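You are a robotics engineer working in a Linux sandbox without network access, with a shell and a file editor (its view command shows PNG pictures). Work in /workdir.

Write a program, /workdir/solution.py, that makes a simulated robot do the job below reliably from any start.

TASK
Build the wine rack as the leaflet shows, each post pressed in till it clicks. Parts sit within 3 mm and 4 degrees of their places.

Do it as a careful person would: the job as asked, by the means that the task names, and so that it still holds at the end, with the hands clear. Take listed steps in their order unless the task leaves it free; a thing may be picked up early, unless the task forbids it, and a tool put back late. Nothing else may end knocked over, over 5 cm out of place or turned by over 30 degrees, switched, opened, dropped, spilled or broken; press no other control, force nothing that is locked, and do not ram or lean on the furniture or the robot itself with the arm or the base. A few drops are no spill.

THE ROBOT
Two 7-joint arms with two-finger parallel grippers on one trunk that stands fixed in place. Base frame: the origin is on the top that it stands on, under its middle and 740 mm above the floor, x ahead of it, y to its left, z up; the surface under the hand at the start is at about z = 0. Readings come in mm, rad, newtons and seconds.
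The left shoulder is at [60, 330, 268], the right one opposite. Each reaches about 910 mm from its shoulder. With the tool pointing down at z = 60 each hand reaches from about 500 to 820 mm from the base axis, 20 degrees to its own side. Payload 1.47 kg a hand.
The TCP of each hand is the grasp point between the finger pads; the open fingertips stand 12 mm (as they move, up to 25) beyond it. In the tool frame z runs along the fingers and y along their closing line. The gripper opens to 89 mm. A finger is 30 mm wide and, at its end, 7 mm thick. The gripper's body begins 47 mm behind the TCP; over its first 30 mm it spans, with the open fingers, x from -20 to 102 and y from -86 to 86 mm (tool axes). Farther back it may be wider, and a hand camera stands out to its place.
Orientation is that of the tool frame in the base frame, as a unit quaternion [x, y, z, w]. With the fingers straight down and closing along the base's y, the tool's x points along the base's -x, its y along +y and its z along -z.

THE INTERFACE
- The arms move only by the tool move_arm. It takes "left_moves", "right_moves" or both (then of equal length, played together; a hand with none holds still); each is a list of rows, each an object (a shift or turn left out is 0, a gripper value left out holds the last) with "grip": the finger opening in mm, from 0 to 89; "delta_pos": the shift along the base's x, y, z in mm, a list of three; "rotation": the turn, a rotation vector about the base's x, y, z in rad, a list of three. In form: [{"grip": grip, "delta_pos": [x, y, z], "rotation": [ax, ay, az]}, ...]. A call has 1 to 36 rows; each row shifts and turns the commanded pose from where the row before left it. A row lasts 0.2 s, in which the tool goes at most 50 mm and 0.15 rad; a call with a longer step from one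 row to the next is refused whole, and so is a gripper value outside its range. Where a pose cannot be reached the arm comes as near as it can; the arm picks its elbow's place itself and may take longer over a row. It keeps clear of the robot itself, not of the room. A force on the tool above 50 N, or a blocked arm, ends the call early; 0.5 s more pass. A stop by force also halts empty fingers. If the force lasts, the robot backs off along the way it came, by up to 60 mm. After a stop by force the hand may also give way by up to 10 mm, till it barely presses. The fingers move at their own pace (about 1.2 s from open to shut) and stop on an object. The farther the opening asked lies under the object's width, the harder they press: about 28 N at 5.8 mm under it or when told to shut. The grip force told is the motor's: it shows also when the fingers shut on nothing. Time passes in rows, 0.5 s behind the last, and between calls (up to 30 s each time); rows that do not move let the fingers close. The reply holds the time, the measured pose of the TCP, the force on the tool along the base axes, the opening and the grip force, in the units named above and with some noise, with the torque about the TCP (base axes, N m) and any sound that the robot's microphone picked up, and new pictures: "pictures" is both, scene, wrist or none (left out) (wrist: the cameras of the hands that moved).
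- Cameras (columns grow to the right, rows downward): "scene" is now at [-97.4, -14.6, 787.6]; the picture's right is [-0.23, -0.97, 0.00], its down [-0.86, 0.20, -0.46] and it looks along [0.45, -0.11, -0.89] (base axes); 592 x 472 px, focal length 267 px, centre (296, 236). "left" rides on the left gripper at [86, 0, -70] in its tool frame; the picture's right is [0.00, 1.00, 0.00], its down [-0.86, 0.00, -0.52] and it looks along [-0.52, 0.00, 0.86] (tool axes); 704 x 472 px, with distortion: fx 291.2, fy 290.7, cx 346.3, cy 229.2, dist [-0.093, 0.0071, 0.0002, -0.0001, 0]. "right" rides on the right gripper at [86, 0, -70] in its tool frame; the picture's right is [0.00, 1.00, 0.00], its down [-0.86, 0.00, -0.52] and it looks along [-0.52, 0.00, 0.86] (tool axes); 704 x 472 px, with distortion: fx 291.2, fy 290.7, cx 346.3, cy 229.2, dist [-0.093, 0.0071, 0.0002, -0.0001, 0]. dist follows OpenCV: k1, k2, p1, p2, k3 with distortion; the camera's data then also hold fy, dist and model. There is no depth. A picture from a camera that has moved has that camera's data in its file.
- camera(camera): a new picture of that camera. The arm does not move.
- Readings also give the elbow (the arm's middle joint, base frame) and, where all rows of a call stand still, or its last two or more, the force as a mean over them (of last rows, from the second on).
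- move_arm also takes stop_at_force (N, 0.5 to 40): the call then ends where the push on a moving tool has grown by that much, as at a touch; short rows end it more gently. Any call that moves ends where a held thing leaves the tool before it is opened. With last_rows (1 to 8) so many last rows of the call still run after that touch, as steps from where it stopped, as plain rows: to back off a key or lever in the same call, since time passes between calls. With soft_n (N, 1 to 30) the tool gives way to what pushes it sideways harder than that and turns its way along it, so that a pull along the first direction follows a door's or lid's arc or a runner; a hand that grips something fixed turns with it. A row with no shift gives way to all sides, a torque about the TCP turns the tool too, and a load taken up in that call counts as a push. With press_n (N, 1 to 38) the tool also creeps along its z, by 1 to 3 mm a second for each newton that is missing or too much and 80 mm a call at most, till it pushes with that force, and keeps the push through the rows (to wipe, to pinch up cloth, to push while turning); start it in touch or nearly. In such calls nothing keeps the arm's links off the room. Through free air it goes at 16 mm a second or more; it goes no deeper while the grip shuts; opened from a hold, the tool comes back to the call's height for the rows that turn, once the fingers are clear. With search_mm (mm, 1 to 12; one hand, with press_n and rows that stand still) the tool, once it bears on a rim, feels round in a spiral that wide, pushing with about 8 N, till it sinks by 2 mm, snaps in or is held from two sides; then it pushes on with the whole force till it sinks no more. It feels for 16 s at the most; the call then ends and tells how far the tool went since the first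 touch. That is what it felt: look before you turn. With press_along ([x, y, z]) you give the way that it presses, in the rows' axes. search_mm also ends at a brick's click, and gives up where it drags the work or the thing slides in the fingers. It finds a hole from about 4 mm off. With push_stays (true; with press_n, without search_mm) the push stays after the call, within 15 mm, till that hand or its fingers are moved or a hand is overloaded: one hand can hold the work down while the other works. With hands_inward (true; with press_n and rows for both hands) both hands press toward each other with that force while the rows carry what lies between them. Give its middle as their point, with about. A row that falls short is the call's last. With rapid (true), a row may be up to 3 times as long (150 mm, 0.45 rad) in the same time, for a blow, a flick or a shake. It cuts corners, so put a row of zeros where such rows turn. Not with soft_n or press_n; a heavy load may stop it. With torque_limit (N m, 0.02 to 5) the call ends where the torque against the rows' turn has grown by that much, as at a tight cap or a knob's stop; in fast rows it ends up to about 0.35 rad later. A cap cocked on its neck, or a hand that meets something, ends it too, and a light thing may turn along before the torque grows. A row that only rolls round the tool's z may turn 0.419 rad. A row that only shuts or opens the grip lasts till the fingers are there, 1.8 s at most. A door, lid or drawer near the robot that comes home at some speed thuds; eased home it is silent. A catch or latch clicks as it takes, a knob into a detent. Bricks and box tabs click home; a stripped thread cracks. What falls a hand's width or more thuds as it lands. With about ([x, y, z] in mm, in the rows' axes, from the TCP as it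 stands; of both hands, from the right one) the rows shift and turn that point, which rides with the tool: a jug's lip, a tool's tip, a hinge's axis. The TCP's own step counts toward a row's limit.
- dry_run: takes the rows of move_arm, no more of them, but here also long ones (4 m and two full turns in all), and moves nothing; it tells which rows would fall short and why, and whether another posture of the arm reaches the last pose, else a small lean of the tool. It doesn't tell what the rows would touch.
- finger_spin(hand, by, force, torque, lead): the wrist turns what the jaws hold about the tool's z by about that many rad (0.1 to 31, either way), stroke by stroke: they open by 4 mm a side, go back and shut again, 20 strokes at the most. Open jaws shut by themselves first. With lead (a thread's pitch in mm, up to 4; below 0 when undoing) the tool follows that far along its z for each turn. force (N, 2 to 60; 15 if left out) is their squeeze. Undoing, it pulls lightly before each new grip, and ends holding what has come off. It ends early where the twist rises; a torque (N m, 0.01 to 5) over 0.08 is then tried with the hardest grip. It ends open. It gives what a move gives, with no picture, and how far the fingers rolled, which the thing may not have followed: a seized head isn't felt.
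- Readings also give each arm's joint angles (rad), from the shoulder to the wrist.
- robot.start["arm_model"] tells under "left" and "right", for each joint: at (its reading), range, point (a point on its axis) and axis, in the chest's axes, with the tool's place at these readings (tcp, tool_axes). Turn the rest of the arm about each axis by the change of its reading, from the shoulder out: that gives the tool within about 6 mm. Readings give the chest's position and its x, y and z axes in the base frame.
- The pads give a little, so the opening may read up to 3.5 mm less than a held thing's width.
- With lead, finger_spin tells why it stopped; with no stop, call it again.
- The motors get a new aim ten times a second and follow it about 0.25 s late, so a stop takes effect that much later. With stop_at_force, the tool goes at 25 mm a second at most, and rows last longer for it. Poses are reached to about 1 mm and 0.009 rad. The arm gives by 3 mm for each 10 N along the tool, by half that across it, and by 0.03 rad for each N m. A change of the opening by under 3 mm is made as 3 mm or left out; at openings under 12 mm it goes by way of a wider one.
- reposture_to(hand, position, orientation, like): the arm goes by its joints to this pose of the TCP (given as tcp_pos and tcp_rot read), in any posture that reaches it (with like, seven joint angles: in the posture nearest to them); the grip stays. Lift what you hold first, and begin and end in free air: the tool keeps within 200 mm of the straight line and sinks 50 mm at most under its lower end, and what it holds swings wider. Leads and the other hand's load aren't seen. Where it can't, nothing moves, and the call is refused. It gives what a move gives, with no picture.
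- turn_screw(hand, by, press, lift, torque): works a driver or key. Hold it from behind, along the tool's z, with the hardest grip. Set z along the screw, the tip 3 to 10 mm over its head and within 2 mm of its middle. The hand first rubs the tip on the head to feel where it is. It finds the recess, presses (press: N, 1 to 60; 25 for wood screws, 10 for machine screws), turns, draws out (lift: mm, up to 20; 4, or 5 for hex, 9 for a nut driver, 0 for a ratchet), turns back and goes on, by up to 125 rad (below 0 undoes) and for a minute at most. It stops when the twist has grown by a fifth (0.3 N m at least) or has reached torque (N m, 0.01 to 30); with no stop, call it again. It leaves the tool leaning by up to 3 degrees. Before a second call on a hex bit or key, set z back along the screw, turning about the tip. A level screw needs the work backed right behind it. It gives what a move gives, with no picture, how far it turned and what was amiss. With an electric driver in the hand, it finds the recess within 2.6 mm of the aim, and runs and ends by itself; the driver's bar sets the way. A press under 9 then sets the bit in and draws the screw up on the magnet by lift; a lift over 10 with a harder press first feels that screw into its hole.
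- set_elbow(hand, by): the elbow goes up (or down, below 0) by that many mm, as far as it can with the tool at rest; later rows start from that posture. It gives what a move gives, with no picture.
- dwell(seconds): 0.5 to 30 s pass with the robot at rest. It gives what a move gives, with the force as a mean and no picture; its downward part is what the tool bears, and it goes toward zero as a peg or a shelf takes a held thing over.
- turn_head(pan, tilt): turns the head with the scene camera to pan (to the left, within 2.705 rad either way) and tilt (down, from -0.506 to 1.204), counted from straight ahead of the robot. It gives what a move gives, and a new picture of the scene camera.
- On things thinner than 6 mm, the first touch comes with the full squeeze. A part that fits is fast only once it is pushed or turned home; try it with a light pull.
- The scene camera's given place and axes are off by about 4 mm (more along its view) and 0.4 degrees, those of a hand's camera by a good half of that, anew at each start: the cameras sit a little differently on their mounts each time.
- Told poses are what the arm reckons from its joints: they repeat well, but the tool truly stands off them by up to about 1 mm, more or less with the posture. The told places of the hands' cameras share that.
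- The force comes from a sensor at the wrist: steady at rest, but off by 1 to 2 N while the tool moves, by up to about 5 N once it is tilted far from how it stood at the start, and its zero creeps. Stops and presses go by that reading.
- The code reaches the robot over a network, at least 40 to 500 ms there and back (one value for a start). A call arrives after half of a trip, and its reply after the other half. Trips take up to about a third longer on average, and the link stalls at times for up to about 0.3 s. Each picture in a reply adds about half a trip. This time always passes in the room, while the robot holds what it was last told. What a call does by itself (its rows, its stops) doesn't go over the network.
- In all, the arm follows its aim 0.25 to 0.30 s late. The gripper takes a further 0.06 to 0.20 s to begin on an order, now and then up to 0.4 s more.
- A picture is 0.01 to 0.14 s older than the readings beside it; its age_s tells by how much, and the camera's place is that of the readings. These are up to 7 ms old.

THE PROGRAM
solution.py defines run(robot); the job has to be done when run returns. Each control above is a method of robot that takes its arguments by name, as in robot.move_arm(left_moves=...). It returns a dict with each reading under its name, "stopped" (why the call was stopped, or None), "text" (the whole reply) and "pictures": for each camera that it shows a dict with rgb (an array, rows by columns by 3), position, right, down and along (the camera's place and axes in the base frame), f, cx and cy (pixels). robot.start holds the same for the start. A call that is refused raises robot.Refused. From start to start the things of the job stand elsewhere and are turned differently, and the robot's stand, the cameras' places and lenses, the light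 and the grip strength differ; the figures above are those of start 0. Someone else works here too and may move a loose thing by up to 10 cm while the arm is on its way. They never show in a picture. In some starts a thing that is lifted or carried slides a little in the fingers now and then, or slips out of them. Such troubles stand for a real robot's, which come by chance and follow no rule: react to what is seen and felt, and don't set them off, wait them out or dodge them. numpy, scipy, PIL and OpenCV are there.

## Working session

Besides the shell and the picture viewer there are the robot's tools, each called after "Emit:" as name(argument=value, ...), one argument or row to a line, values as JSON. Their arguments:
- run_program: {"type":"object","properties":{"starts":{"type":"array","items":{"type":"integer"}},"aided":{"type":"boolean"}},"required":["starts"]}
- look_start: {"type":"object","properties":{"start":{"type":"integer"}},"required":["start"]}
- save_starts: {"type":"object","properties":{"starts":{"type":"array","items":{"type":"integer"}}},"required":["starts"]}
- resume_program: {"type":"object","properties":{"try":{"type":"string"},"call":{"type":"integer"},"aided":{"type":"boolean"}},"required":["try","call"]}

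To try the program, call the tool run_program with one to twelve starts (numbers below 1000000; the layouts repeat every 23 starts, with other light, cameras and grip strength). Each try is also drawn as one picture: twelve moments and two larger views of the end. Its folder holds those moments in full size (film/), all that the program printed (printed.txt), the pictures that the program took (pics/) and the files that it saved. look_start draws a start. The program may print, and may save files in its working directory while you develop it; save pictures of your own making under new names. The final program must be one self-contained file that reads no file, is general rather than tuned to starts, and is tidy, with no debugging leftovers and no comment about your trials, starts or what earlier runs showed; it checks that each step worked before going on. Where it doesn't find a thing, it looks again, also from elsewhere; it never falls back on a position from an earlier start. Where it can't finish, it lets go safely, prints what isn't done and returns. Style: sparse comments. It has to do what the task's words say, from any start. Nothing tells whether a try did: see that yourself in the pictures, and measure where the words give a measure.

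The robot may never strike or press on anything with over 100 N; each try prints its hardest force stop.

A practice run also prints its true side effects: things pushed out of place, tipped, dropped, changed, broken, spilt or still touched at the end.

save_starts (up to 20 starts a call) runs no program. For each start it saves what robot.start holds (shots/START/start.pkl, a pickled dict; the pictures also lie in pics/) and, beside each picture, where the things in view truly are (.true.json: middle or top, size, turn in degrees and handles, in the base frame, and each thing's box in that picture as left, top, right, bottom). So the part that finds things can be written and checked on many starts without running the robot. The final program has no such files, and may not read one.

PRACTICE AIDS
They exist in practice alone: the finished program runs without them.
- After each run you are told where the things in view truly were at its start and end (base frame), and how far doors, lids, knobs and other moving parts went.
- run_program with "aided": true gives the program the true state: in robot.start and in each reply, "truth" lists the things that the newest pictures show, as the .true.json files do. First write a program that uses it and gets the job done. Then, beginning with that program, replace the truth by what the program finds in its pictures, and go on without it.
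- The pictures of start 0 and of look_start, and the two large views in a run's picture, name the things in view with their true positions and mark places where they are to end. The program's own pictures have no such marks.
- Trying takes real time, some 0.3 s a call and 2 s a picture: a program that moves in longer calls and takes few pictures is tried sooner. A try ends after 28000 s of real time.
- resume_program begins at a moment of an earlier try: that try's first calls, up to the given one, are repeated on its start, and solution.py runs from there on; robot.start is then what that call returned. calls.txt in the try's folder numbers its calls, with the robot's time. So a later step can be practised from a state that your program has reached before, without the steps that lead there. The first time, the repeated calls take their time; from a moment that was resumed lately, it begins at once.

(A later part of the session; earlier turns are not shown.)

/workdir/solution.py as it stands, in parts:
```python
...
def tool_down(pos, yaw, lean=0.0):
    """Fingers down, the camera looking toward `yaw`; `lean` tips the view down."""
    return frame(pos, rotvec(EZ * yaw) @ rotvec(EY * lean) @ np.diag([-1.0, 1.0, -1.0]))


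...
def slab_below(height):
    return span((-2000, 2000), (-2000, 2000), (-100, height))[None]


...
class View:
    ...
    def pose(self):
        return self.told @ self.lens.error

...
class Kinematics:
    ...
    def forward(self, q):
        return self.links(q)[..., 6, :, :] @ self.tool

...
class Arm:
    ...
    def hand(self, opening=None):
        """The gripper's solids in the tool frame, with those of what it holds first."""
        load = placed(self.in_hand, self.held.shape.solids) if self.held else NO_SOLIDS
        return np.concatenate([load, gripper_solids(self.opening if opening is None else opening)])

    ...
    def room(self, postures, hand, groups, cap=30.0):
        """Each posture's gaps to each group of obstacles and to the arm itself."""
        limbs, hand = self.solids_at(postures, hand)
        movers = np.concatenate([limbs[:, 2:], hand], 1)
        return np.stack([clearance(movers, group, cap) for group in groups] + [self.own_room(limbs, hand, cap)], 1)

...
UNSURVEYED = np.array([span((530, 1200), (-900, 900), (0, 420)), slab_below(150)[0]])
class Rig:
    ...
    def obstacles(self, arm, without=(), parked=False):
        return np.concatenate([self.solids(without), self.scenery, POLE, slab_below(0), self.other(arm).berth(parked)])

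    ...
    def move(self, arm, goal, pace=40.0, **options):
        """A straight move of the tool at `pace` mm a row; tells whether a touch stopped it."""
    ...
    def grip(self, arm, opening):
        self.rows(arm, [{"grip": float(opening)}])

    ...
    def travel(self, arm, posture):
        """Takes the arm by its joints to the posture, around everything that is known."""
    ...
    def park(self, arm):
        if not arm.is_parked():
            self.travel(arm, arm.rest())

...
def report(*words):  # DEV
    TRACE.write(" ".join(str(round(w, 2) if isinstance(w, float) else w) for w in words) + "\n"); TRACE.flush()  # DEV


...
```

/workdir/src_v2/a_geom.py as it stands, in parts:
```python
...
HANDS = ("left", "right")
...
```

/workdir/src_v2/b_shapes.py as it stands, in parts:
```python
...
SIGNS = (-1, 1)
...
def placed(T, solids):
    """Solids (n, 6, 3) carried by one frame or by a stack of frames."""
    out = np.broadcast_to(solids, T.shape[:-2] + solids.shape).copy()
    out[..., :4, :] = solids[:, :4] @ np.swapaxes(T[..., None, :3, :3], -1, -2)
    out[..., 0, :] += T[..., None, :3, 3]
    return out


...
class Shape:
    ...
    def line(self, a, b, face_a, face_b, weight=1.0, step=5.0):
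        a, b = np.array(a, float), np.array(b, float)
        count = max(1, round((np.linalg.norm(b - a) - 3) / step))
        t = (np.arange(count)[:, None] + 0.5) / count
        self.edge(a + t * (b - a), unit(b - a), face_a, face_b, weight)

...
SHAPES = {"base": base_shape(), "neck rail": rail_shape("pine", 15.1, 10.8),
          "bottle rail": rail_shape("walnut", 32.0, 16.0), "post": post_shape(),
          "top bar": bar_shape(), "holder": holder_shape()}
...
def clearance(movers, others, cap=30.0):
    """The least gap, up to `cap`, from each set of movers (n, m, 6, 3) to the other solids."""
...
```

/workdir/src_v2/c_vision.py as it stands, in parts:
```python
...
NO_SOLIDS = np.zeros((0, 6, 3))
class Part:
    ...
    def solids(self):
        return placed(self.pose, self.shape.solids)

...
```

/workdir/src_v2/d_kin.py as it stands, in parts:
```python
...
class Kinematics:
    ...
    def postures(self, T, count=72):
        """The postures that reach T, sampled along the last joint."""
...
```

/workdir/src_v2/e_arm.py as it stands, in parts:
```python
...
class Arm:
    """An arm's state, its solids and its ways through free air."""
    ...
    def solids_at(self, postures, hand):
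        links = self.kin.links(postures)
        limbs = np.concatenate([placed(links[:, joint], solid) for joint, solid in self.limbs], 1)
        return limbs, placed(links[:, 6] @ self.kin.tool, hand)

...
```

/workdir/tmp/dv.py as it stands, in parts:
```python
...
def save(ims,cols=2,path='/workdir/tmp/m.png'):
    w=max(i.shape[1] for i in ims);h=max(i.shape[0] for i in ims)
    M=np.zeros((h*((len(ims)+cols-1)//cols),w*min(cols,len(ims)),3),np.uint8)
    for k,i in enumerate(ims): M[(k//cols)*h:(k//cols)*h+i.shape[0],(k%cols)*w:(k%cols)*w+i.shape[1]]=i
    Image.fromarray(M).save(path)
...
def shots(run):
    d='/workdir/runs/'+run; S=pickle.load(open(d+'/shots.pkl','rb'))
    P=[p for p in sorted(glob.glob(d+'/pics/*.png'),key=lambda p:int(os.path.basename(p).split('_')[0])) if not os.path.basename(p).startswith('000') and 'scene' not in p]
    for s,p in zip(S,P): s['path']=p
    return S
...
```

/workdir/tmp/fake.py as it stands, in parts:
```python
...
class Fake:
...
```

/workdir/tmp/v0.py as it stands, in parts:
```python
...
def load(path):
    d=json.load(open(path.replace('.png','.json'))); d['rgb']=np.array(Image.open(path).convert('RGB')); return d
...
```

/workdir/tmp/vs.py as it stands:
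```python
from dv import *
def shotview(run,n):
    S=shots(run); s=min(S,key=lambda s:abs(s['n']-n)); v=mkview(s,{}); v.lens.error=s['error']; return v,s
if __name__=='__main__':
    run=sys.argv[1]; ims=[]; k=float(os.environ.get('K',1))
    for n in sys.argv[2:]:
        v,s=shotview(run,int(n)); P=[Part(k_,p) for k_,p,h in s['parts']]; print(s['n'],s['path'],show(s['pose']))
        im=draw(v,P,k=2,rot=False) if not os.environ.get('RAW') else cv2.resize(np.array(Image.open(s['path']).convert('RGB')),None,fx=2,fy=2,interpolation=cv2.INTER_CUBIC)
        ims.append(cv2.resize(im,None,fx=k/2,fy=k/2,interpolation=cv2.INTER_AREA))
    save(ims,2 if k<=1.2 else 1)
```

```bash
cd /workdir && cat tmp/fake.py | head -60; cat runs/021_start77/pics/369_left.json | head -50; python tmp/vs.py 021_start77 369 371 376 364
```

```text
from dv import *
from f_rig import *
import f_rig
f_rig.trace=lambda *a:None; f_rig.keep_picture=lambda *a:None
class Fake:
    class Refused(Exception): pass
    def __init__(s,n):
        s.start=pickle.load(open(f'/workdir/shots/{n%23}/start.pkl','rb')); s.state=dict(s.start); s.t=0; s.n=0
        chest=frame(s.start['chest position'],np.array(s.start['chest axes']).T)
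        s.K={h:Kinematics(s.start['arm_model'][h],chest) for h in HANDS}; s.state['stopped']=None
    def put(s,h,q):
        T=s.K[h].forward(q); s.state.update({h+'_joint angles':list(q),h+'_tcp_pos':list(T[:3,3]),h+'_tcp_rot':list(Rotation.from_matrix(T[:3,:3]).as_quat()),'text':''}); s.n+=1; return dict(s.state)
    def reposture_to(s,hand,position,orientation,like):
        s.t+=.8+1.2*np.abs(np.array(like)-s.state[hand+'_joint angles']).max(); return s.put(hand,np.array(like))
    def move_arm(s,left_moves=None,right_moves=None,**kw):
        h='left' if left_moves else 'right'; q=np.array(s.state[h+'_joint angles']); T=s.K[h].forward(q); P=[]
        for r in left_moves or right_moves:
            T=frame(T[:3,3]+r.get('delta_pos',[0,0,0]),rotvec(r.get('rotation',[0,0,0]))@T[:3,:3]); P.append(T)
            if 'grip' in r: s.state[h+'_gripper_width']=max(r['grip'],22)
        s.t+=.5+.2*len(P); q0=q; path=s.K[h].follow(q,P); q=path[-1]; assert np.isfinite(q).all() and s.K[h].slack(q)>0, (h,q0,path,show(P[0]),show(P[-1]))
        return s.put(h,q)
{"position": [383.8, 469.9, 211.0], "right": [-0.0159, -0.9999, -0.0064], "down": [-0.8558, 0.0104, 0.5174], "along": [-0.5172, 0.0137, -0.8558], "f": 291.2, "cx": 346.3, "cy": 229.2, "fy": 290.7, "dist": [-0.093, 0.0071, 0.0002, -0.0001, 0], "model": "radial", "age_s": 0.051}369 /workdir/runs/021_start77/pics/409_left.png [ 342.6   593.1   157.   -179.77    0.12  178.97]
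371 /workdir/runs/021_start77/pics/411_left.png [ 343.7   593.8    68.8  -179.89    0.    178.97]
376 /workdir/runs/021_start77/pics/416_left.png [342.8  591.9  158.1  179.77   0.46 178.85]
364 /workdir/runs/021_start77/pics/404_left.png [283.5  117.8  347.5   -5.62  -0.01 179.89]
```

View /workdir/runs/021_start77/film.png

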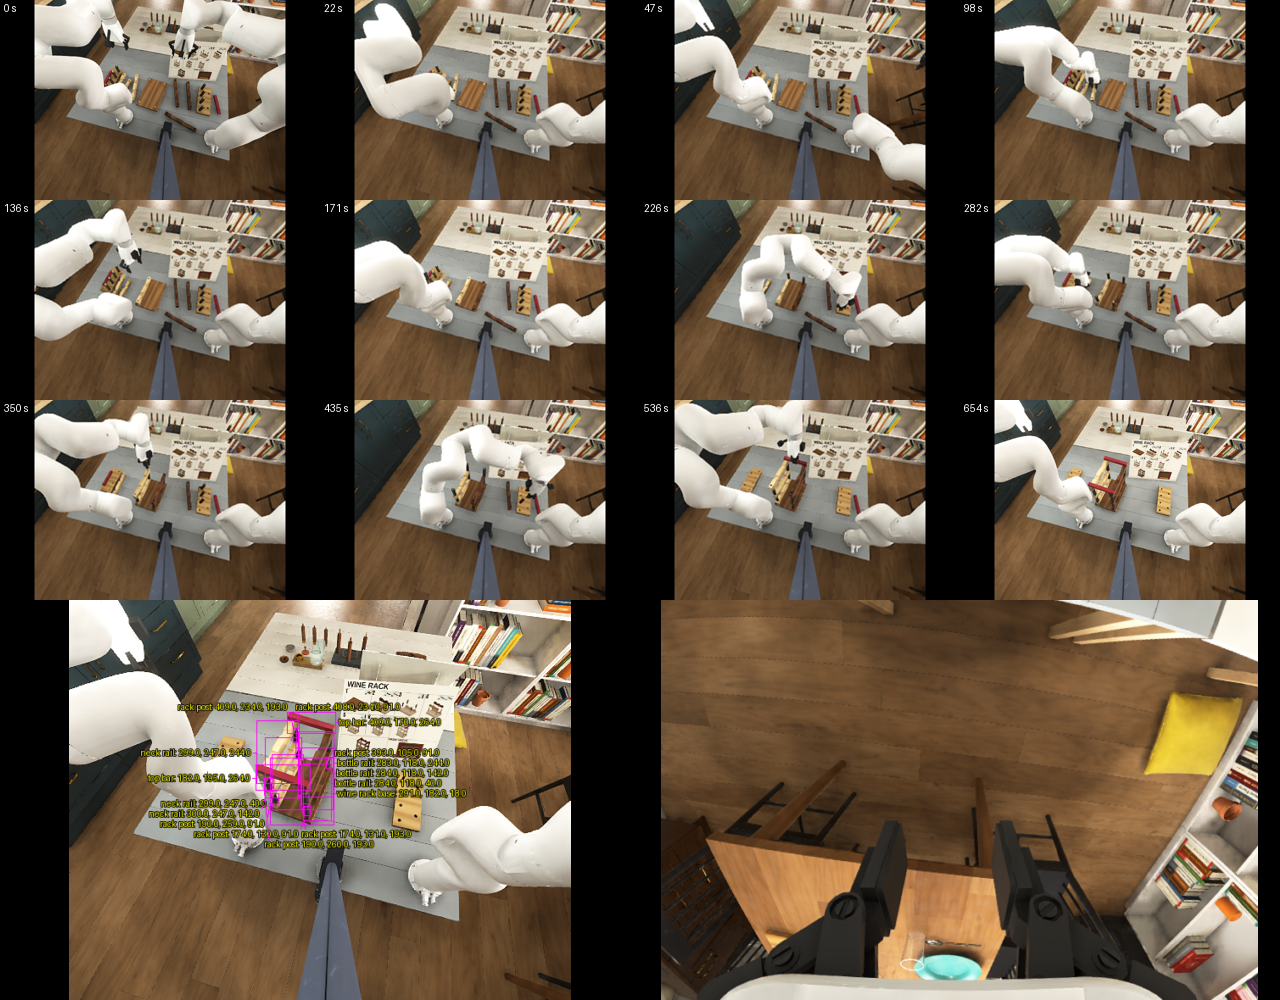

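```bash
cd /workdir && cat > tmp/lean.py <<'EOF'
from fake import *
run=sys.argv[1]; st=int(run.split('start')[1])
S=shots(run)
F=Fake(st); 
for n in map(int,sys.argv[2:]):
    s=min(S,key=lambda s:abs(s['n']-n))
    arm=Arm(s['hand'],F.start)
    qs=arm.kin.postures(s['pose'],720)
    limbs,_=arm.solids_at(qs,NO_SOLIDS)
    d=np.abs(limbs[:,:9,0]-s['blockers'][2:11,0]).sum((1,2))+100*np.abs(limbs[:,:9,1:4]-s['blockers'][2:11,1:4]).sum((1,2,3))
    q=qs[d.argmin()]; print(n,d.min(),q, 'range',arm.kin.low,arm.kin.high)
    L=limbs[d.argmin()]
    print('shoulder',arm.kin.shoulder)
    for i,l in enumerate(L):
        print(i,l[0],'col',clearance(l[None,None],arm.column,200),'parts',[ (k,clearance(l[None,None],placed(p,SHAPES[k].solids),60)[0].round()) for k,p,h in s['parts'] if clearance(l[None,None],placed(p,SHAPES[k].solids),60)[0]<60], 'other',clearance(l[None,None],s['blockers'][11:],200))
EOF
cd tmp && python lean.py 021_start77 369 371 376; ls ../runs/018_start0; ls *.py
```

```text
369 40.82164144480269 [-1.01 -0.2   0.27  2.47  0.05  0.85  2.36] range [-3.05 -2.02 -3.05 -0.05 -3.05 -1.66 -3.05] [3.05 2.06 3.05 3.16 3.05 3.11 3.05]
shoulder [ 60.07 329.89 267.9 ]
0 [ 60.07 329.89 211.9 ] col [-2.] parts [('post', np.float64(44.0)), ('post', np.float64(54.0)), ('neck rail', np.float64(36.0)), ('neck rail', np.float64(37.0))] other [200.]
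1 [ 60.07 329.89 267.9 ] col [55.] parts [('post', np.float64(44.0)), ('neck rail', np.float64(36.0))] other [200.]
2 [ 52.76 318.14 336.52] col [100.51] parts [('neck rail', np.float64(41.0))] other [194.87]
3 [ 40.23 298.01 454.15] col [200.] parts [] other [200.]
4 [ 36.36 289.1  528.72] col [200.] parts [] other [157.92]
5 [ 67.02 315.31 565.04] col [200.] parts [] other [189.39]
6 [129.53 372.35 587.54] col [200.] parts [] other [200.]
7 [192.46 436.26 519.36] col [200.] parts [] other [200.]
8 [268.18 513.83 430.74] col [200.] parts [] other [200.]
9 [317.5  563.86 402.15] col [200.] parts [] other [200.]
371 18.39967499700827 [-1.    0.02  0.26  2.55 -0.03  0.56  2.43] range [-3.05 -2.02 -3.05 -0.05 -3.05 -1.66 -3.05] [3.05 2.06 3.05 3.16 3.05 3.11 3.05]
shoulder [ 60.07 329.89 267.9 ]
0 [ 60.07 329.89 211.9 ] col [-2.] parts [('post', np.float64(44.0)), ('post', np.float64(54.0)), ('neck rail', np.float64(36.0)), ('neck rail', np.float64(36.0))] other [200.]
1 [ 60.07 329.89 267.9 ] col [55.] parts [('post', np.float64(44.0)), ('neck rail', np.float64(36.0))] other [200.]
2 [ 60.7  330.88 337.89] col [109.2] parts [('neck rail', np.float64(40.0))] other [200.]
3 [ 61.78 332.57 457.87] col [200.] parts [] other [200.]
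4 [ 66.47 337.37 532.77] col [200.] parts [] other [200.]
5 [100.87 369.32 560.02] col [200.] parts [] other [200.]
6 [165.18 428.69 557.29] col [200.] parts [] other [200.]
7 [214.06 473.3  466.11] col [200.] parts [] other [200.]
8 [271.88 525.92 349.94] col [200.] parts [] other [200.]
9 [317.41 566.34 314.03] col [200.] parts [] other [200.]
376 15.725248907738058 [-0.96 -0.2   0.21  2.47  0.05  0.85  2.36] range [-3.05 -2.02 -3.05 -0.05 -3.05 -1.66 -3.05] [3.05 2.06 3.05 3.16 3.05 3.11 3.05]
shoulder [ 60.07 329.89 267.9 ]
0 [ 60.07 329.89 211.9 ] col [-2.] parts [('post', np.float64(44.0)), ('post', np.float64(53.0)), ('neck rail', np.float64(35.0)), ('neck rail', np.float64(36.0))] other [200.]
1 [ 60.07 329.89 267.9 ] col [55.] parts [('post', np.float64(44.0)), ('neck rail', np.float64(35.0))] other [200.]
2 [ 51.91 318.22 336.44] col [100.24] parts [('neck rail', np.float64(40.0))] other [189.61]
3 [ 37.92 298.22 453.93] col [200.] parts [] other [200.]
4 [ 33.13 289.37 528.45] col [200.] parts [] other [158.17]
5 [ 63.45 315.51 565.11] col [200.] parts [] other [187.53]
6 [125.96 372.48 587.8 ] col [200.] parts [] other [200.]
7 [189.58 435.86 519.78] col [200.] parts [] other [200.]
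8 [266.21 512.76 431.34] col [200.] parts [] other [200.]
9 [316.02 562.37 403.03] col [200.] parts [] other [200.]
calls.txt
env.pkl
film
film.png
pics
printed.txt
solution.py
trace.txt
a.py
armfit.py
build.py
c1.py
c2.py
c3.py
c4.py
c5.py
dv.py
e2.py
e3.py
e4.py
e5.py
e6.py
e7.py
e8.py
e9.py
ed.py
exp_base.py
fake.py
h1.py
l1.py
l2.py
lean.py
mont.py
p1.py
p2.py
r1.py
r2.py
scanlib.py
st.py
sum.py
t1.py
t2.py
t3.py
t4.py
t5.py
v0.py
vs.py
x_env.py
x_hole.py
x_ref.py
x_sag.py
x_swap.py
```

```bash
cd /workdir && sed -n 570,600p runs/021_start77/trace.txt | cut -c1-220; cat tmp/x_env.py; cat tmp/armfit.py | head -60
```

```text
   #378 t=528/695 left 3 rows [ -0.4  -0.1 -50.3]   -> [399.0, 169.9, 353.5] F[0.3, 0.1, -0.4] w22.0 
    in hand [ 0.43  0.16 -0.05  0.02  0.03  0.  ] 0.83 [ 0.35  0.14 -1.03 -0.    0.91  0.02] 0.9 64.0
    rack [ 1.14  0.8  -0.  ] -0.89 0.78 761.5
    bearer 13 [ 1.5  -0.41 -0.  ] 0.89 83.5
    bearer 14 [ 0.17  0.28 -0.  ] 0.89 173.5
   #380 t=529/697 left 2 rows [  1.9  -1.2 -37. ]   -> [401.1, 169.1, 316.5] F[0.2, 0.0, -0.6] w22.0 
    in hand [ 0.45  0.18 -0.05  0.01  0.02  0.  ] 0.83 [ 0.41  0.13 -1.23 -0.    0.65  0.02] 0.89 64.0
    rack [-0.21  0.11 -0.  ] 0.03 0.82 756.0
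    bearer 13 [0.11 0.03 0.  ] 0.75 65.0
    bearer 14 [-0.05  0.02 -0.  ] 0.89 176.5
   #382 t=530/699 left 1 rows [-0.2 -0.  -6. ]   -> [401.4, 169.0, 310.4] F[0.2, 0.0, -0.4] w22.0 
   #383 t=533/704 left 11 rows [ -0.1  -0.1 -31. ]  {'stop_at_force': 12} -> [401.6, 168.6, 292.7] F[0.1, 0.2, 0.5] w22.0 ["stopped in row 11 (left hand): the force on the tool changed by as much as was asked; the comman
    down [-0.03  0.57  0.77  0.07 -0.41 -0.5 ] [0.1 0.2 0.5] [] 
   #384 t=535/708 left 7 rows [ -2.9   1.3 -13.5]   -> [400.8, 168.9, 292.1] F[0.0, 0.3, 20.3] w22.0 
      bear 20 20.0 [-0.8   0.3  -0.6   0.01  0.01  0.  ] [ 0.   0.3 20.3] []
   #385 t=536/711 left 2 rows [-0.8  0.4 -3.7]   -> [401.0, 169.0, 289.6] F[0.2, -1.2, 21.2] w22.0 
      bear 26 25.7 [-0.6   0.4  -3.1   0.01  0.01 -0.  ] [ 0.2 -1.2 21.2] []
   #386 t=537/714 left 2 rows [ 3.1 -1.3 14.1]   -> [400.7, 170.2, 289.6] F[0.5, -0.4, 1.0] w22.0 
    pressed [ 1.45 -0.52  3.87 -0.1   0.14  1.  ] [ 0.5 -0.4  1. ] [] 
   #387 t=539/716 left 1 rows [0 0 0] 44.0  -> [400.4, 169.8, 289.2] F[0.0, 0.0, -0.3] w44.1 
   #388 t=540/716 left 3 rows [ 1.1  0.  89.6]   -> [401.5, 169.7, 379.5] F[0.2, 0.3, -0.5] w44.1 
    rack [-0.41  0.33 -0.  ] 0.09 0.85 862.0
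    sits [-1.68 -0.92  1.67 -0.73  0.29 -0.03] 0.95 0.93 83.0
   #390 t=542/719 left rep dq 0.04  -> [409.0, 234.3, 413.3] F[0.4, 0.1, -0.1] w44.1 
   #391 t=545/720 left 1 rows [0 0 0] 0.0  -> [408.7, 235.4, 414.0] F[0.4, 0.2, -0.2] w0.0 
   #392 t=546/721 left 4 rows [ -0.2   0.3 -91.9]   -> [409.0, 235.7, 321.5] F[0.3, 0.0, -0.2] w0.0 
   #393 t=548/724 left 10 rows [ -0.1  -0.2 -28. ]  {'stop_at_force': 4} -> [409.1, 235.7, 304.9] F[0.5, 0.1, 0.4] w0.0 ["stopped in row 9 (left hand): the force on the tool changed by as much as was asked; the commanded
    thumb [ 0.7   0.27 -1.24  0.07  0.08  0.02] [0.5 0.1 0.4] []
   #394 t=551/731 left 7 rows [ -2.8   0.7 -13.3]   -> [409.0, 235.6, 304.8] F[0.0, 1.4, 19.9] w0.0 
      bear 20 20.0 [-0.1 -0.1 -0.1 -0.   0.   0. ] [ 0.   1.4 19.9] []
   #395 t=552/734 left 2 rows [ 2.7 -0.8 13.2]   -> [408.8, 235.5, 304.9] F[-0.1, 0.0, 0.6] w0.0 
from i_build import *  # DEV


def rows_between(a, b, n):
    shift, spin = step_between(a, b)
    return [{"delta_pos": (shift / n).tolist(), "rotation": (spin / n).tolist()}] * n


def run(robot):
    B = Rig(robot)
    B.scenery = np.concatenate([slab_below(125), UNSURVEYED[:1]])
    for arm in B.arms:
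        B.move(arm, tool_down([min(arm.pose[0, 3], 400), arm.pose[1, 3], 330], 0))
    arm, other = B.arms
    B.park(other)
    B.grip(arm, 22)
    out = []
    for yaw in (0, 90, 180, 270):
        if not B.go_to(arm, [tool_down([330, -100, 300], np.radians(yaw + 50))]):
            continue
        for beta, z, lean in itertools.product((15, 45, 75), (50, 150, 250, 330), (0, 0.4, -0.4)):
            way = np.array([math.cos(math.radians(beta)), math.sin(math.radians(beta)), 0])
            a, b = (tool_down(np.r_[other.kin.shoulder[:2], z] + r * way, math.radians(yaw + beta), lean) for r in (340, 100))
            try:
                text = robot.dry_run(left_moves=rows_between(arm.pose, a, 4) + rows_between(a, b, 30))["text"]
            except robot.Refused as e:
                text = "REF " + str(e)
            out.append(("dry", arm.q, other.q, a, b, text))
    pickle.dump(out, open("env.pkl", "wb"))
    rng = np.random.default_rng(1)
    for k in range(70):
        beta, z, yaw, lean = rng.uniform(-110, 40), rng.uniform(170, 300), rng.uniform(0, 6.28), rng.choice([0, 0, 0.26, -0.26, 0.5, -0.5])
        way = np.array([math.cos(math.radians(beta)), math.sin(math.radians(beta)), 0])
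        poses = [tool_down(np.r_[arm.kin.shoulder[:2], z] + r * way, yaw, lean) for r in np.arange(300, 90, -15)]
        hand, obstacles = arm.hand(), B.obstacles(arm)
        n = next((n for n in range(len(poses), 3, -1) if clearance(placed(np.array(poses[:n]), hand), obstacles).min() > 10
                  and arm.stance(poses[:n], hand, obstacles)[0] is not None), None)
        if not n:
            continue
        try:
            B.travel(arm, arm.stance(poses[:n], hand, obstacles)[0])
            for pose in poses[1:n]:
                q0, t0 = arm.q, time.time()
                want = arm.kin.follow(q0, [pose])[-1]
                B.move(arm, pose)
                out.append(("real", k, q0, want, arm.q, pose, arm.pose, B.text))
                if B.text and "out of" in str(B.text) or np.abs(want - arm.q).max() > 0.15:
                    break
            B.move(arm, shifted(arm.pose, 60 * way))
        except Setback as e:
            report(e)
        pickle.dump(out, open("env.pkl", "wb"))
from dv import *
from d_kin import *
import v0
R=[]
grid=np.stack(np.meshgrid(np.arange(-200,161,5.),np.arange(-140,141,5.),np.arange(-270,800,5.),indexing='ij'),-1)
zr={-1:(-270,-60),0:(-160,110),1:(-110,260),2:(130,400),3:(190,520),4:(400,730),5:(550,760)}
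out={k:np.zeros(grid.shape[:3],int) for k in zr}; n={k:np.zeros(grid.shape[:3],int) for k in zr}
for s in range(23):
    d=pickle.load(open(f'/workdir/shots/{s}/start.pkl','rb'))
    chest=frame(d['chest position'],np.array(d['chest axes']).T)
    p=d['pictures']['scene']; im=cv2.GaussianBlur(p['rgb'].astype(np.float32),(0,0),.8)
    tab=np.median(v0.proj(p,np.array([[x,y,0.] for x in (20,100,150) for y in (-150,150,-100,100)])).round().astype(int)@[1,im.shape[1]] ,0)
    u=v0.proj(p,np.array([[x,y,0.] for x in (20,100,150) for y in (-150,150,-100,100)])).round().astype(int)
    tab=np.median(im[u[:,1],u[:,0]],0)
    r=im/tab; notarm=(r.mean(-1)<1.06)|(r[...,0]/r[...,2]>1.35)
    for h in HANDS:
        K=Kinematics(d['arm_model'][h],chest); L=K.links(np.array(d[h+'_joint angles']))
        for k,(a,b) in zr.items():
            sel=(grid[0,0,:,2]>=a)&(grid[0,0,:,2]<=b)
            P=grid[:,:,sel]+K.shoulder
            if k>=0: P=apply(L[k],P)
            uv=np.round(v0.proj(p,P)).astype(int); ok=(uv[...,0]>=0)&(uv[...,0]<im.shape[1])&(uv[...,1]>=0)&(uv[...,1]<im.shape[0])&((P-p['position'])@p['along']>20)
            uv[~ok]=0
            out[k][:,:,sel]+=ok&notarm[uv[...,1],uv[...,0]]; n[k][:,:,sel]+=ok
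import cv2
tiles=[]
for k,(a,b) in zr.items():
    f=np.where(n[k]>=5,out[k]/np.maximum(n[k],1),1)
    for axn,lab in ((1,'x'),(0,'y')):
        m=f.min(axn).T[::-1]
        im=cv2.applyColorMap(np.clip(255-m*255*3,0,255).astype(np.uint8),cv2.COLORMAP_HOT)
        im=cv2.resize(im,None,fx=5,fy=5,interpolation=cv2.INTER_NEAREST)
        o=200 if lab=='x' else 140
        for g in range(-200,200,50):
            if 0<=g+o+2<im.shape[1]: im[::3,g+o+2]=(255,120,0) if g else (0,255,0)
        for g in range(-250,800,50):
            im[795-g+2,::3]=(255,120,0); cv2.putText(im,str(g),(0,795-g),0,.4,(0,255,0))
        im=im[max(0,795-b):795-a]; im=im.copy(); cv2.putText(im,f'L{k+1} {lab}',(40,15),0,.6,(0,255,255),2)
        tiles.append(im[...,::-1])
save(tiles[:8],4,'m0.png'); save(tiles[8:],4,'m1.png')
save(tiles,5)
```

```bash
cd /workdir && ls runs/021_start77/film; cat runs/021_start77/pics/000_scene.json; cat > tmp/ov.py <<'EOF'
from fake import *
def proj(p,P):
    R=np.array([p['right'],p['down'],p['along']]); L=(P-np.array(p['position']))@R.T
    return L[...,:2]/L[...,2:]*p['f']+[p['cx'],p['cy']]
def wire(im,p,solids,k,col):
    for s in solids:
        if s[5,0]>0:
            a=np.linspace(0,2*np.pi,25)
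            for z in SIGNS:
                P=s[0]+np.c_[np.cos(a)*s[4,0],np.sin(a)*s[4,0],0*a+z*s[4,2]]@s[1:4]
                cv2.polylines(im,[np.round(proj(p,P)*k).astype(np.int32)],False,col,1)
        else:
            C=np.array(list(itertools.product(SIGNS,repeat=3)))
            P=np.round(proj(p,s[0]+(C*s[4])@s[1:4])*k).astype(int)
            for i in range(8):
                for j in range(i):
                    if np.abs(C[i]-C[j]).sum()==2: cv2.line(im,tuple(map(int,P[i])),tuple(map(int,P[j])),col,1)
if __name__=='__main__':
    ims=[]
    for st in map(int,sys.argv[1:]):
        d=pickle.load(open(f'/workdir/shots/{st}/start.pkl','rb')); p=d['pictures']['scene']; k=2
        im=cv2.resize(p['rgb'],None,fx=k,fy=k,interpolation=cv2.INTER_CUBIC)
        for h in HANDS:
            a=Arm(h,d); S=a.solids(); print(st,h,a.q)
            wire(im,p,S[3:4],k,(255,0,0)); wire(im,p,S[4:5],k,(0,160,0))
        ims.append(im[300:])
    save(ims,1)
EOF
cd tmp; python ov.py 0 8; python - <<'EOF'
import pickle
for s in range(23):
    d=pickle.load(open(f'/workdir/shots/{s}/start.pkl','rb')); print(s,[round(x,2) for x in d['left_joint angles'][:3]],[round(x,2) for x in d['right_joint angles'][:3]])
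EOF
```

```text
00_0s.png
01_22s.png
02_47s.png
03_98s.png
04_136s.png
05_171s.png
06_226s.png
07_282s.png
08_350s.png
09_435s.png
10_536s.png
11_654s.png
{"position": [-100.2, 15.2, 785.4], "right": [0.2453, -0.9694, 0.0], "down": [-0.8754, -0.2215, -0.4296], "along": [0.4165, 0.1054, -0.903], "f": 251.0, "cx": 296.0, "cy": 236.0, "age_s": 0.051}0 left [ 0.79  0.11  0.1   1.61 -0.01  1.42 -2.26]
0 right [-1.01 -0.57  0.39  2.21  0.21  1.47  2.44]
8 left [ 1.14 -0.81 -0.67  2.29 -0.46  1.55 -2.49]
8 right [ 0.67 -0.11  0.06  2.    0.01  1.25 -2.41]
0 [0.79, 0.11, 0.1] [-1.01, -0.57, 0.39]
1 [0.67, -0.29, -0.27] [1.4, -0.58, -0.83]
2 [0.51, 0.31, 0.2] [-1.02, -0.42, 0.38]
3 [1.27, -0.47, -0.93] [1.45, -0.49, -0.85]
4 [1.37, -0.9, -0.79] [0.47, -0.01, 0.1]
5 [0.65, -0.36, -0.29] [0.7, -0.12, -0.19]
6 [1.3, -0.53, -0.93] [1.44, -0.41, -0.91]
7 [0.23, 0.23, 0.44] [-1.06, -0.52, 0.7]
8 [1.14, -0.81, -0.67] [0.67, -0.11, 0.06]
9 [0.5, -0.02, 0.07] [-1.02, -0.61, 0.63]
10 [1.16, -0.78, -0.65] [0.65, -0.21, 0.03]
11 [1.45, -0.73, -0.81] [0.44, -0.07, 0.1]
12 [0.7, -0.2, -0.23] [1.25, -0.82, -0.71]
13 [0.61, -0.17, 0.09] [1.29, -0.76, -0.72]
14 [1.14, -0.81, -0.64] [0.88, -0.3, -0.21]
15 [1.42, -0.77, -0.81] [0.65, -0.2, 0.03]
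16 [1.06, -0.36, -0.38] [1.09, -0.42, -0.41]
17 [1.19, -0.65, -0.72] [0.63, -0.17, 0.07]
18 [0.48, 0.16, 0.23] [-1.3, -0.26, 0.04]
19 [1.07, -0.44, -0.4] [1.32, -0.46, -1.05]
20 [0.81, -0.21, -0.12] [1.0, -0.83, -0.56]
21 [0.48, 0.16, 0.23] [-1.51, -0.26, -0.03]
22 [0.92, -0.57, -0.33] [1.44, -0.43, -0.86]
```

View /workdir/tmp/m.png

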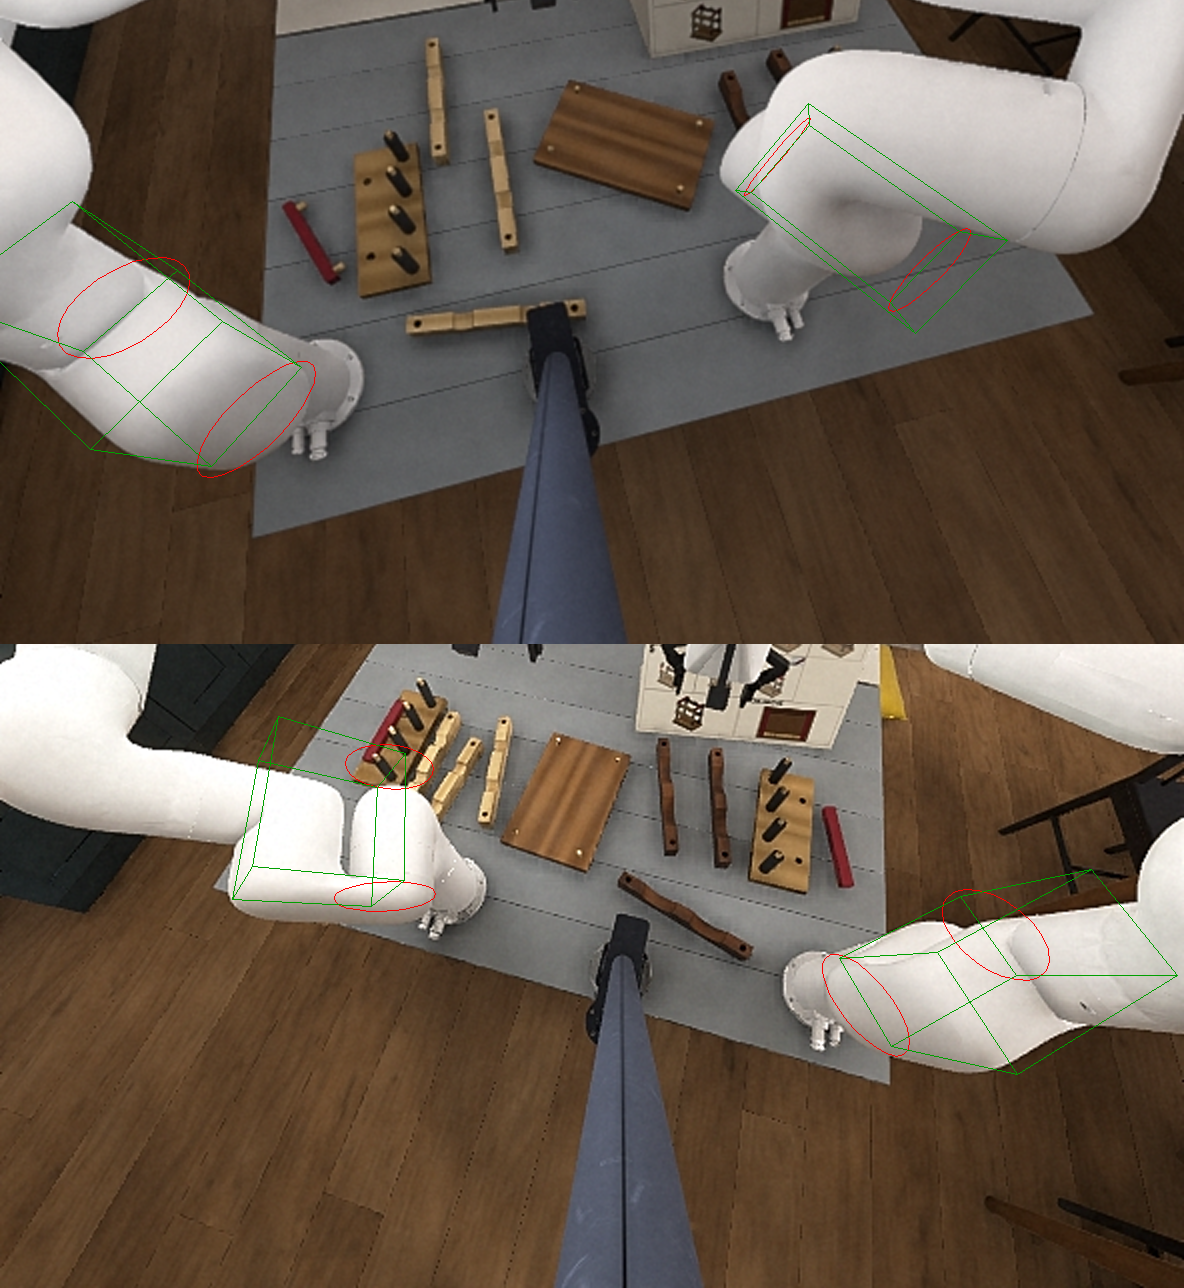

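```bash
cd /workdir/tmp && time python armfit.py
```

```text
real	0m8.275s
user	0m7.565s
sys	0m0.916s
```

View /workdir/tmp/m.png

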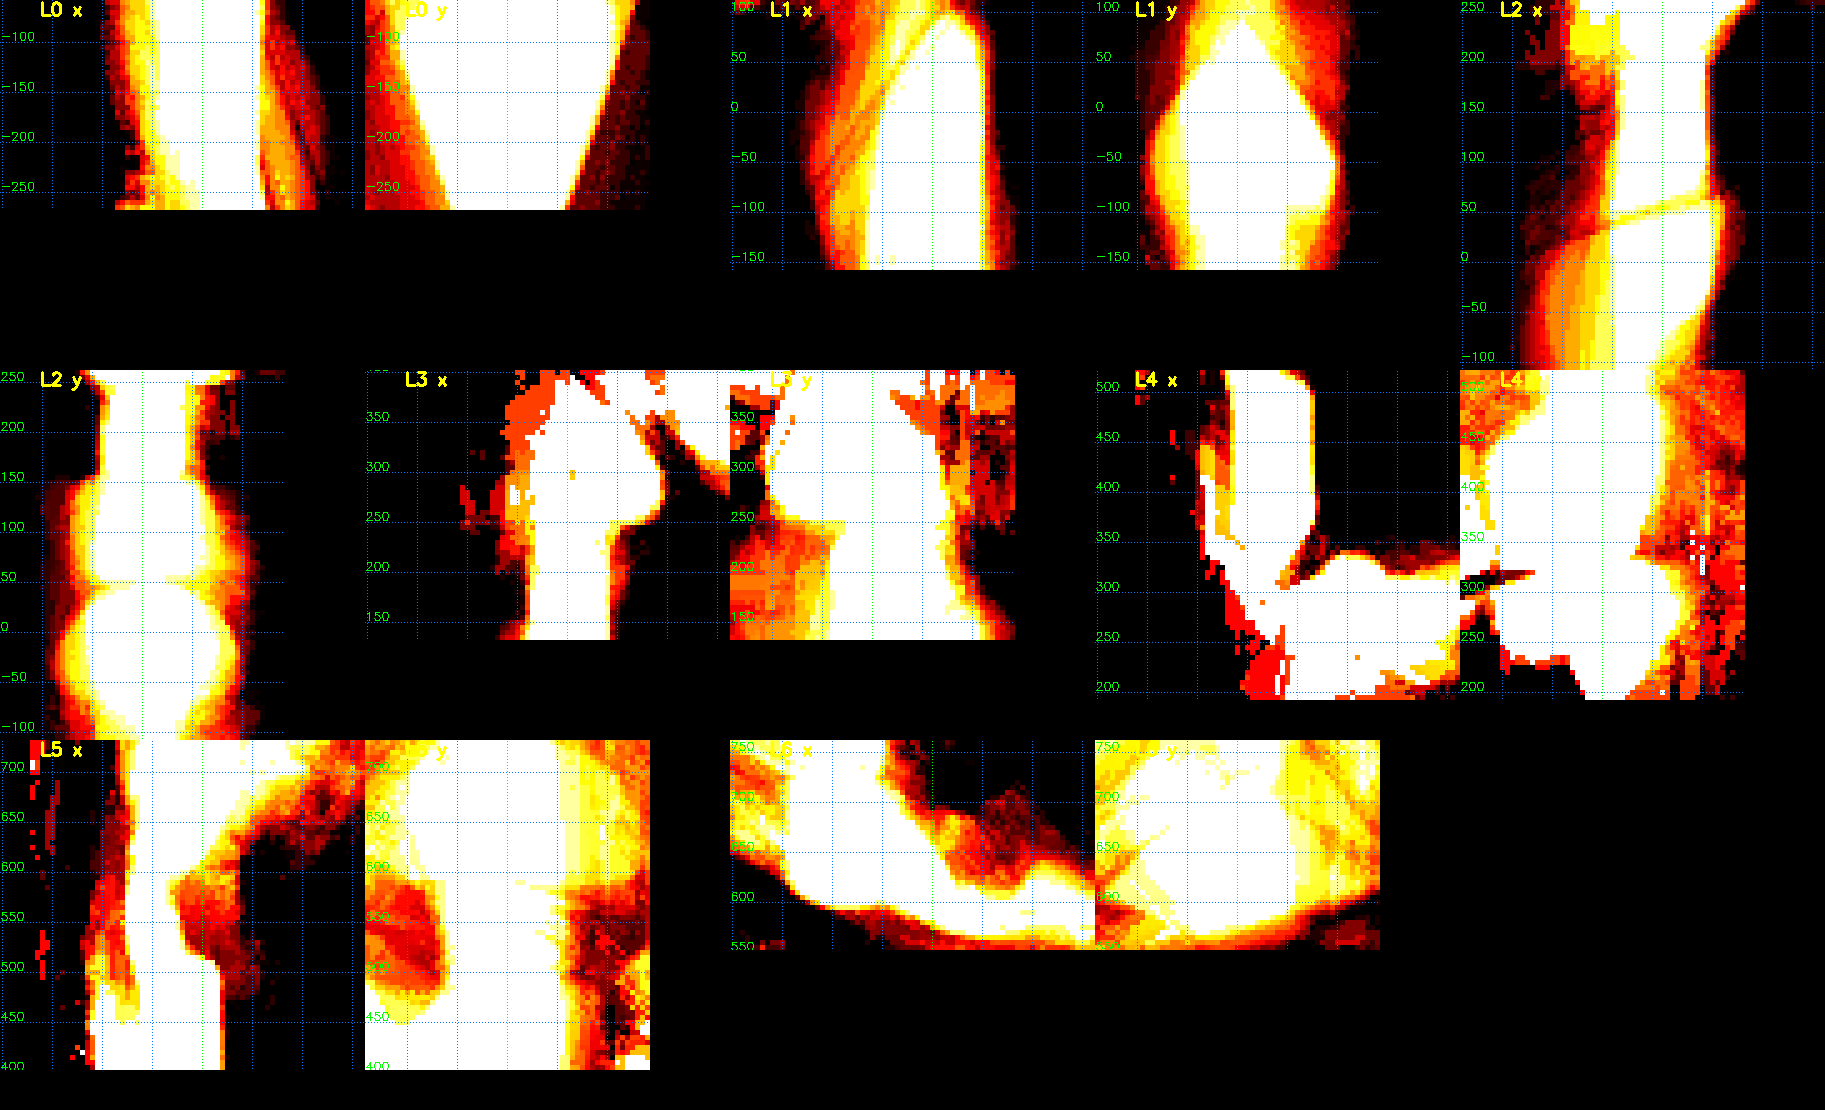

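```bash
cd /workdir/tmp && sed -i 's/P=grid\[:,:,sel\]+K.shoulder/P=grid[:,:,sel]*[1,1 if h=="right" else -1,1]+K.shoulder/' armfit.py && python armfit.py && python - <<'EOF'
from fake import *
d=pickle.load(open('/workdir/shots/0/start.pkl','rb'))
for h in HANDS:
    a=Arm(h,d); print(h); print(np.c_[a.kin.points-a.kin.shoulder,a.kin.axes]); print(a.kin.tool)
EOF
```

```text
left
[[   0.     -0.     -0.      0.      0.     -1.  ]
 [   0.      0.      0.      0.      1.     -0.  ]
 [   0.01    0.06  293.05   -0.     -0.     -1.  ]
 [  52.54    0.02  293.05    0.      1.      0.  ]
 [ -24.94   -0.03  635.52   -0.     -0.     -1.  ]
 [ -24.94   -0.03  635.52    0.      1.      0.  ]
 [-100.94   -0.02  732.54   -0.      0.     -1.  ]]
[[  -1.     -0.      0.    -40.86]
 [   0.     -1.     -0.    329.85]
 [   0.     -0.      1.   1150.14]
 [   0.      0.      0.      1.  ]]
right
[[   0.      0.      0.      0.      0.      1.  ]
 [   0.      0.      0.      0.      1.      0.  ]
 [   0.02    0.01  293.04    0.      0.      1.  ]
 [  52.58   -0.    293.04    0.      1.     -0.  ]
 [ -24.88    0.03  635.47   -0.      0.      1.  ]
 [ -24.88    0.03  635.47   -0.      1.      0.  ]
 [-100.95    0.03  732.5    -0.      0.      1.  ]]
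[[  -1.     -0.     -0.    -40.95]
 [   0.     -1.      0.   -330.04]
 [  -0.      0.      1.   1150.1 ]
 [   0.      0.      0.      1.  ]]
```

View /workdir/tmp/m.png

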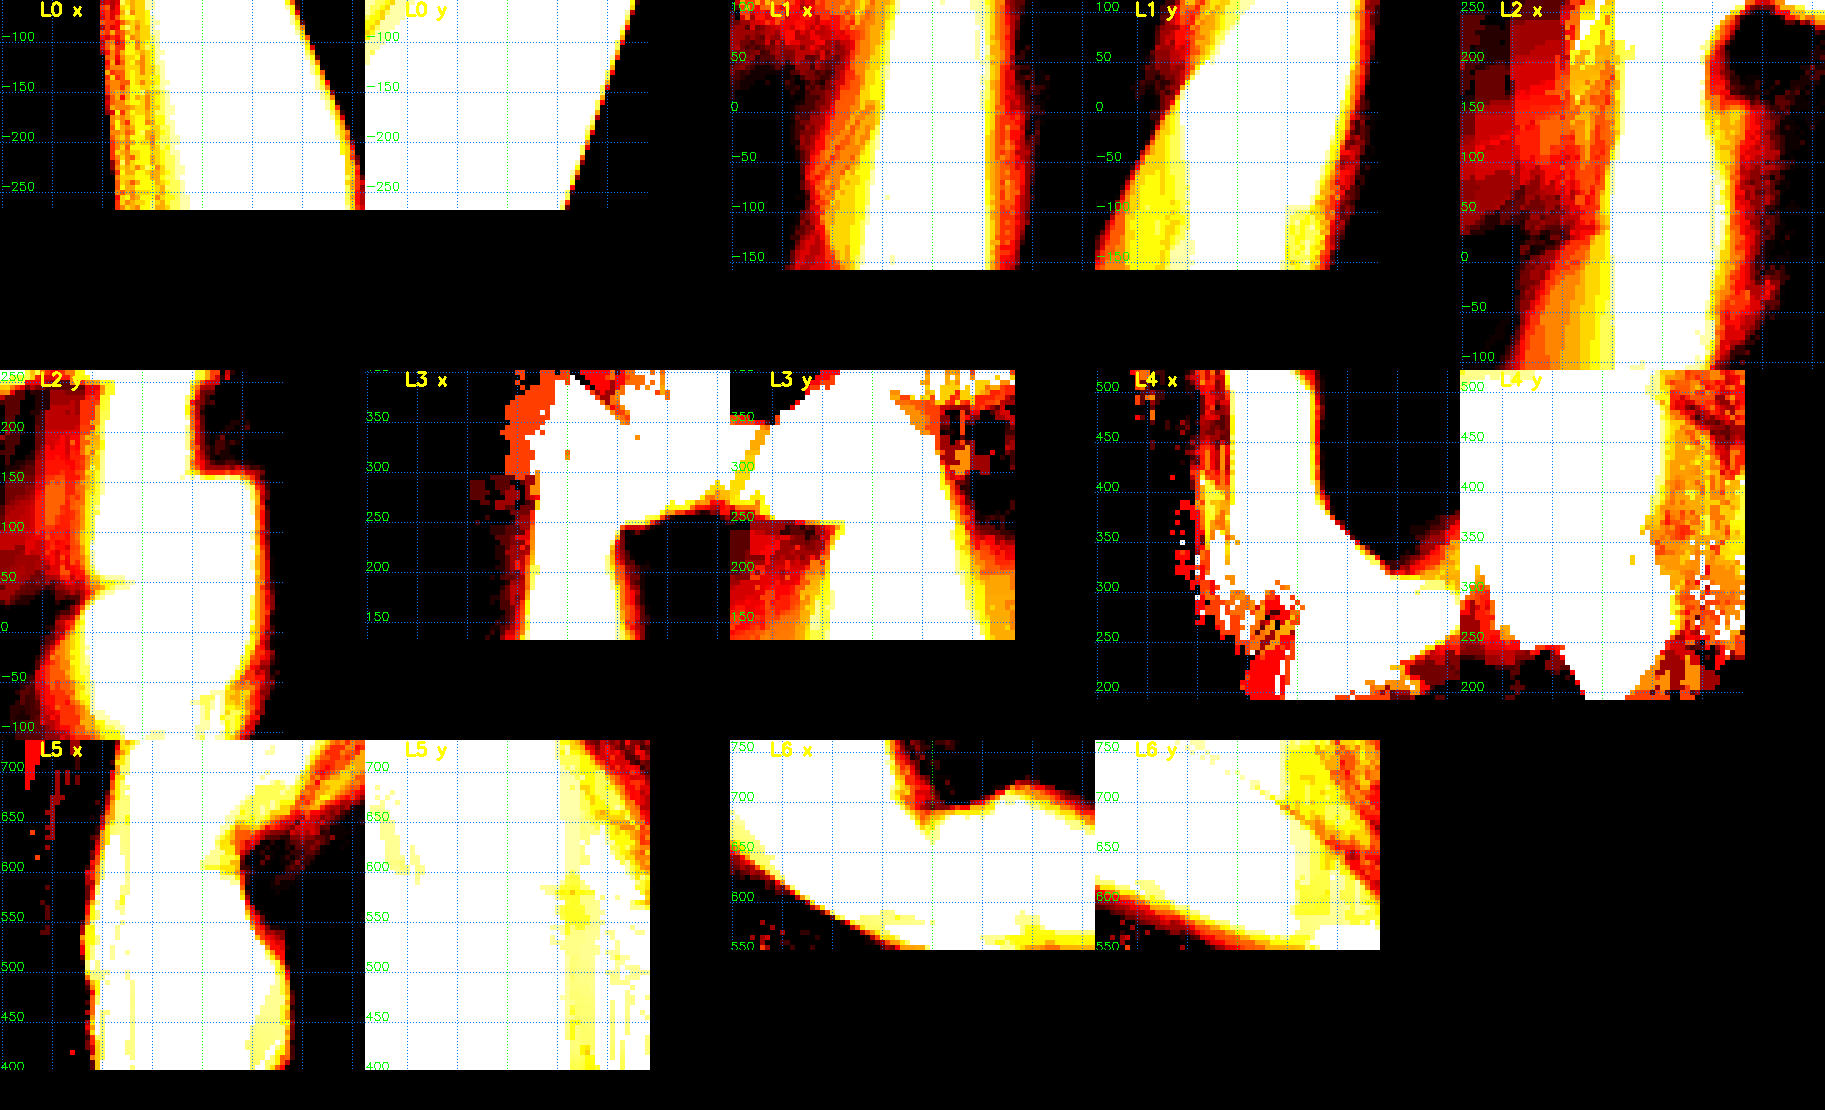

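```bash
cd /workdir
cat x.sh; cat > tmp/x_limbs.py <<'EOF'
from i_build import *  # DEV


def run(robot):
    B = Rig(robot)
    B.scenery = np.concatenate([slab_below(170), UNSURVEYED[:1]])
    for arm in B.arms:
        B.move(arm, tool_down([min(arm.pose[0, 3], 400), arm.pose[1, 3], 330], 0))
    other, arm = B.arms
    B.park(other)
    B.grip(arm, 40)
    robot.turn_head(pan=-0.75, tilt=0.85)
    rng, out = np.random.default_rng(3), []
    for k in range(4000):
        q = rng.uniform([-2.2, -1.0, -2.8, 0.4, -2.8, -0.6, -2.8], [0.7, 1.2, 2.8, 2.3, 2.8, 2.6, 2.8])
        tcp = arm.kin.forward(q)[:3, 3]
        wrist = arm.solids(q)[10, 0]
        if tcp[0] < 100 or wrist[0] < 120 or wrist[2] > 620 or tcp[1] > 50 or tcp[1] < -750:
            continue
        if arm.room(q[None], arm.hand(), [B.obstacles(arm)], 70)[0, 0] < 60 or arm.room(q[None], arm.hand(), [B.obstacles(arm)], 70)[0, 1] < 30:
            continue
        try:
            B.travel(arm, q)
        except Setback as e:
            report(e)
        p = robot.camera(camera="scene")["pictures"]["scene"]
        out.append((arm.q, arm.opening, p))
        if len(out) == 60:
            break
    pickle.dump(out, open("limbs.pkl", "wb"))
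EOF
./x.sh tmp/x_limbs.py; tail -5 solution.py
```

```text
#!/bin/sh
cd /workdir && python tmp/build.py src/a_geom.py src/b_shapes.py src/c_vision.py src/c_search.py src/d_kin.py src/e_arm.py src/f_rig.py src/g_lookout.py src/h_plan.py src/z_dev.py src/i_build.py $1 && python -m py_compile solution.py
        p = robot.camera(camera="scene")["pictures"]["scene"]
        out.append((arm.q, arm.opening, p))
        if len(out) == 60:
            break
    pickle.dump(out, open("limbs.pkl", "wb"))
```

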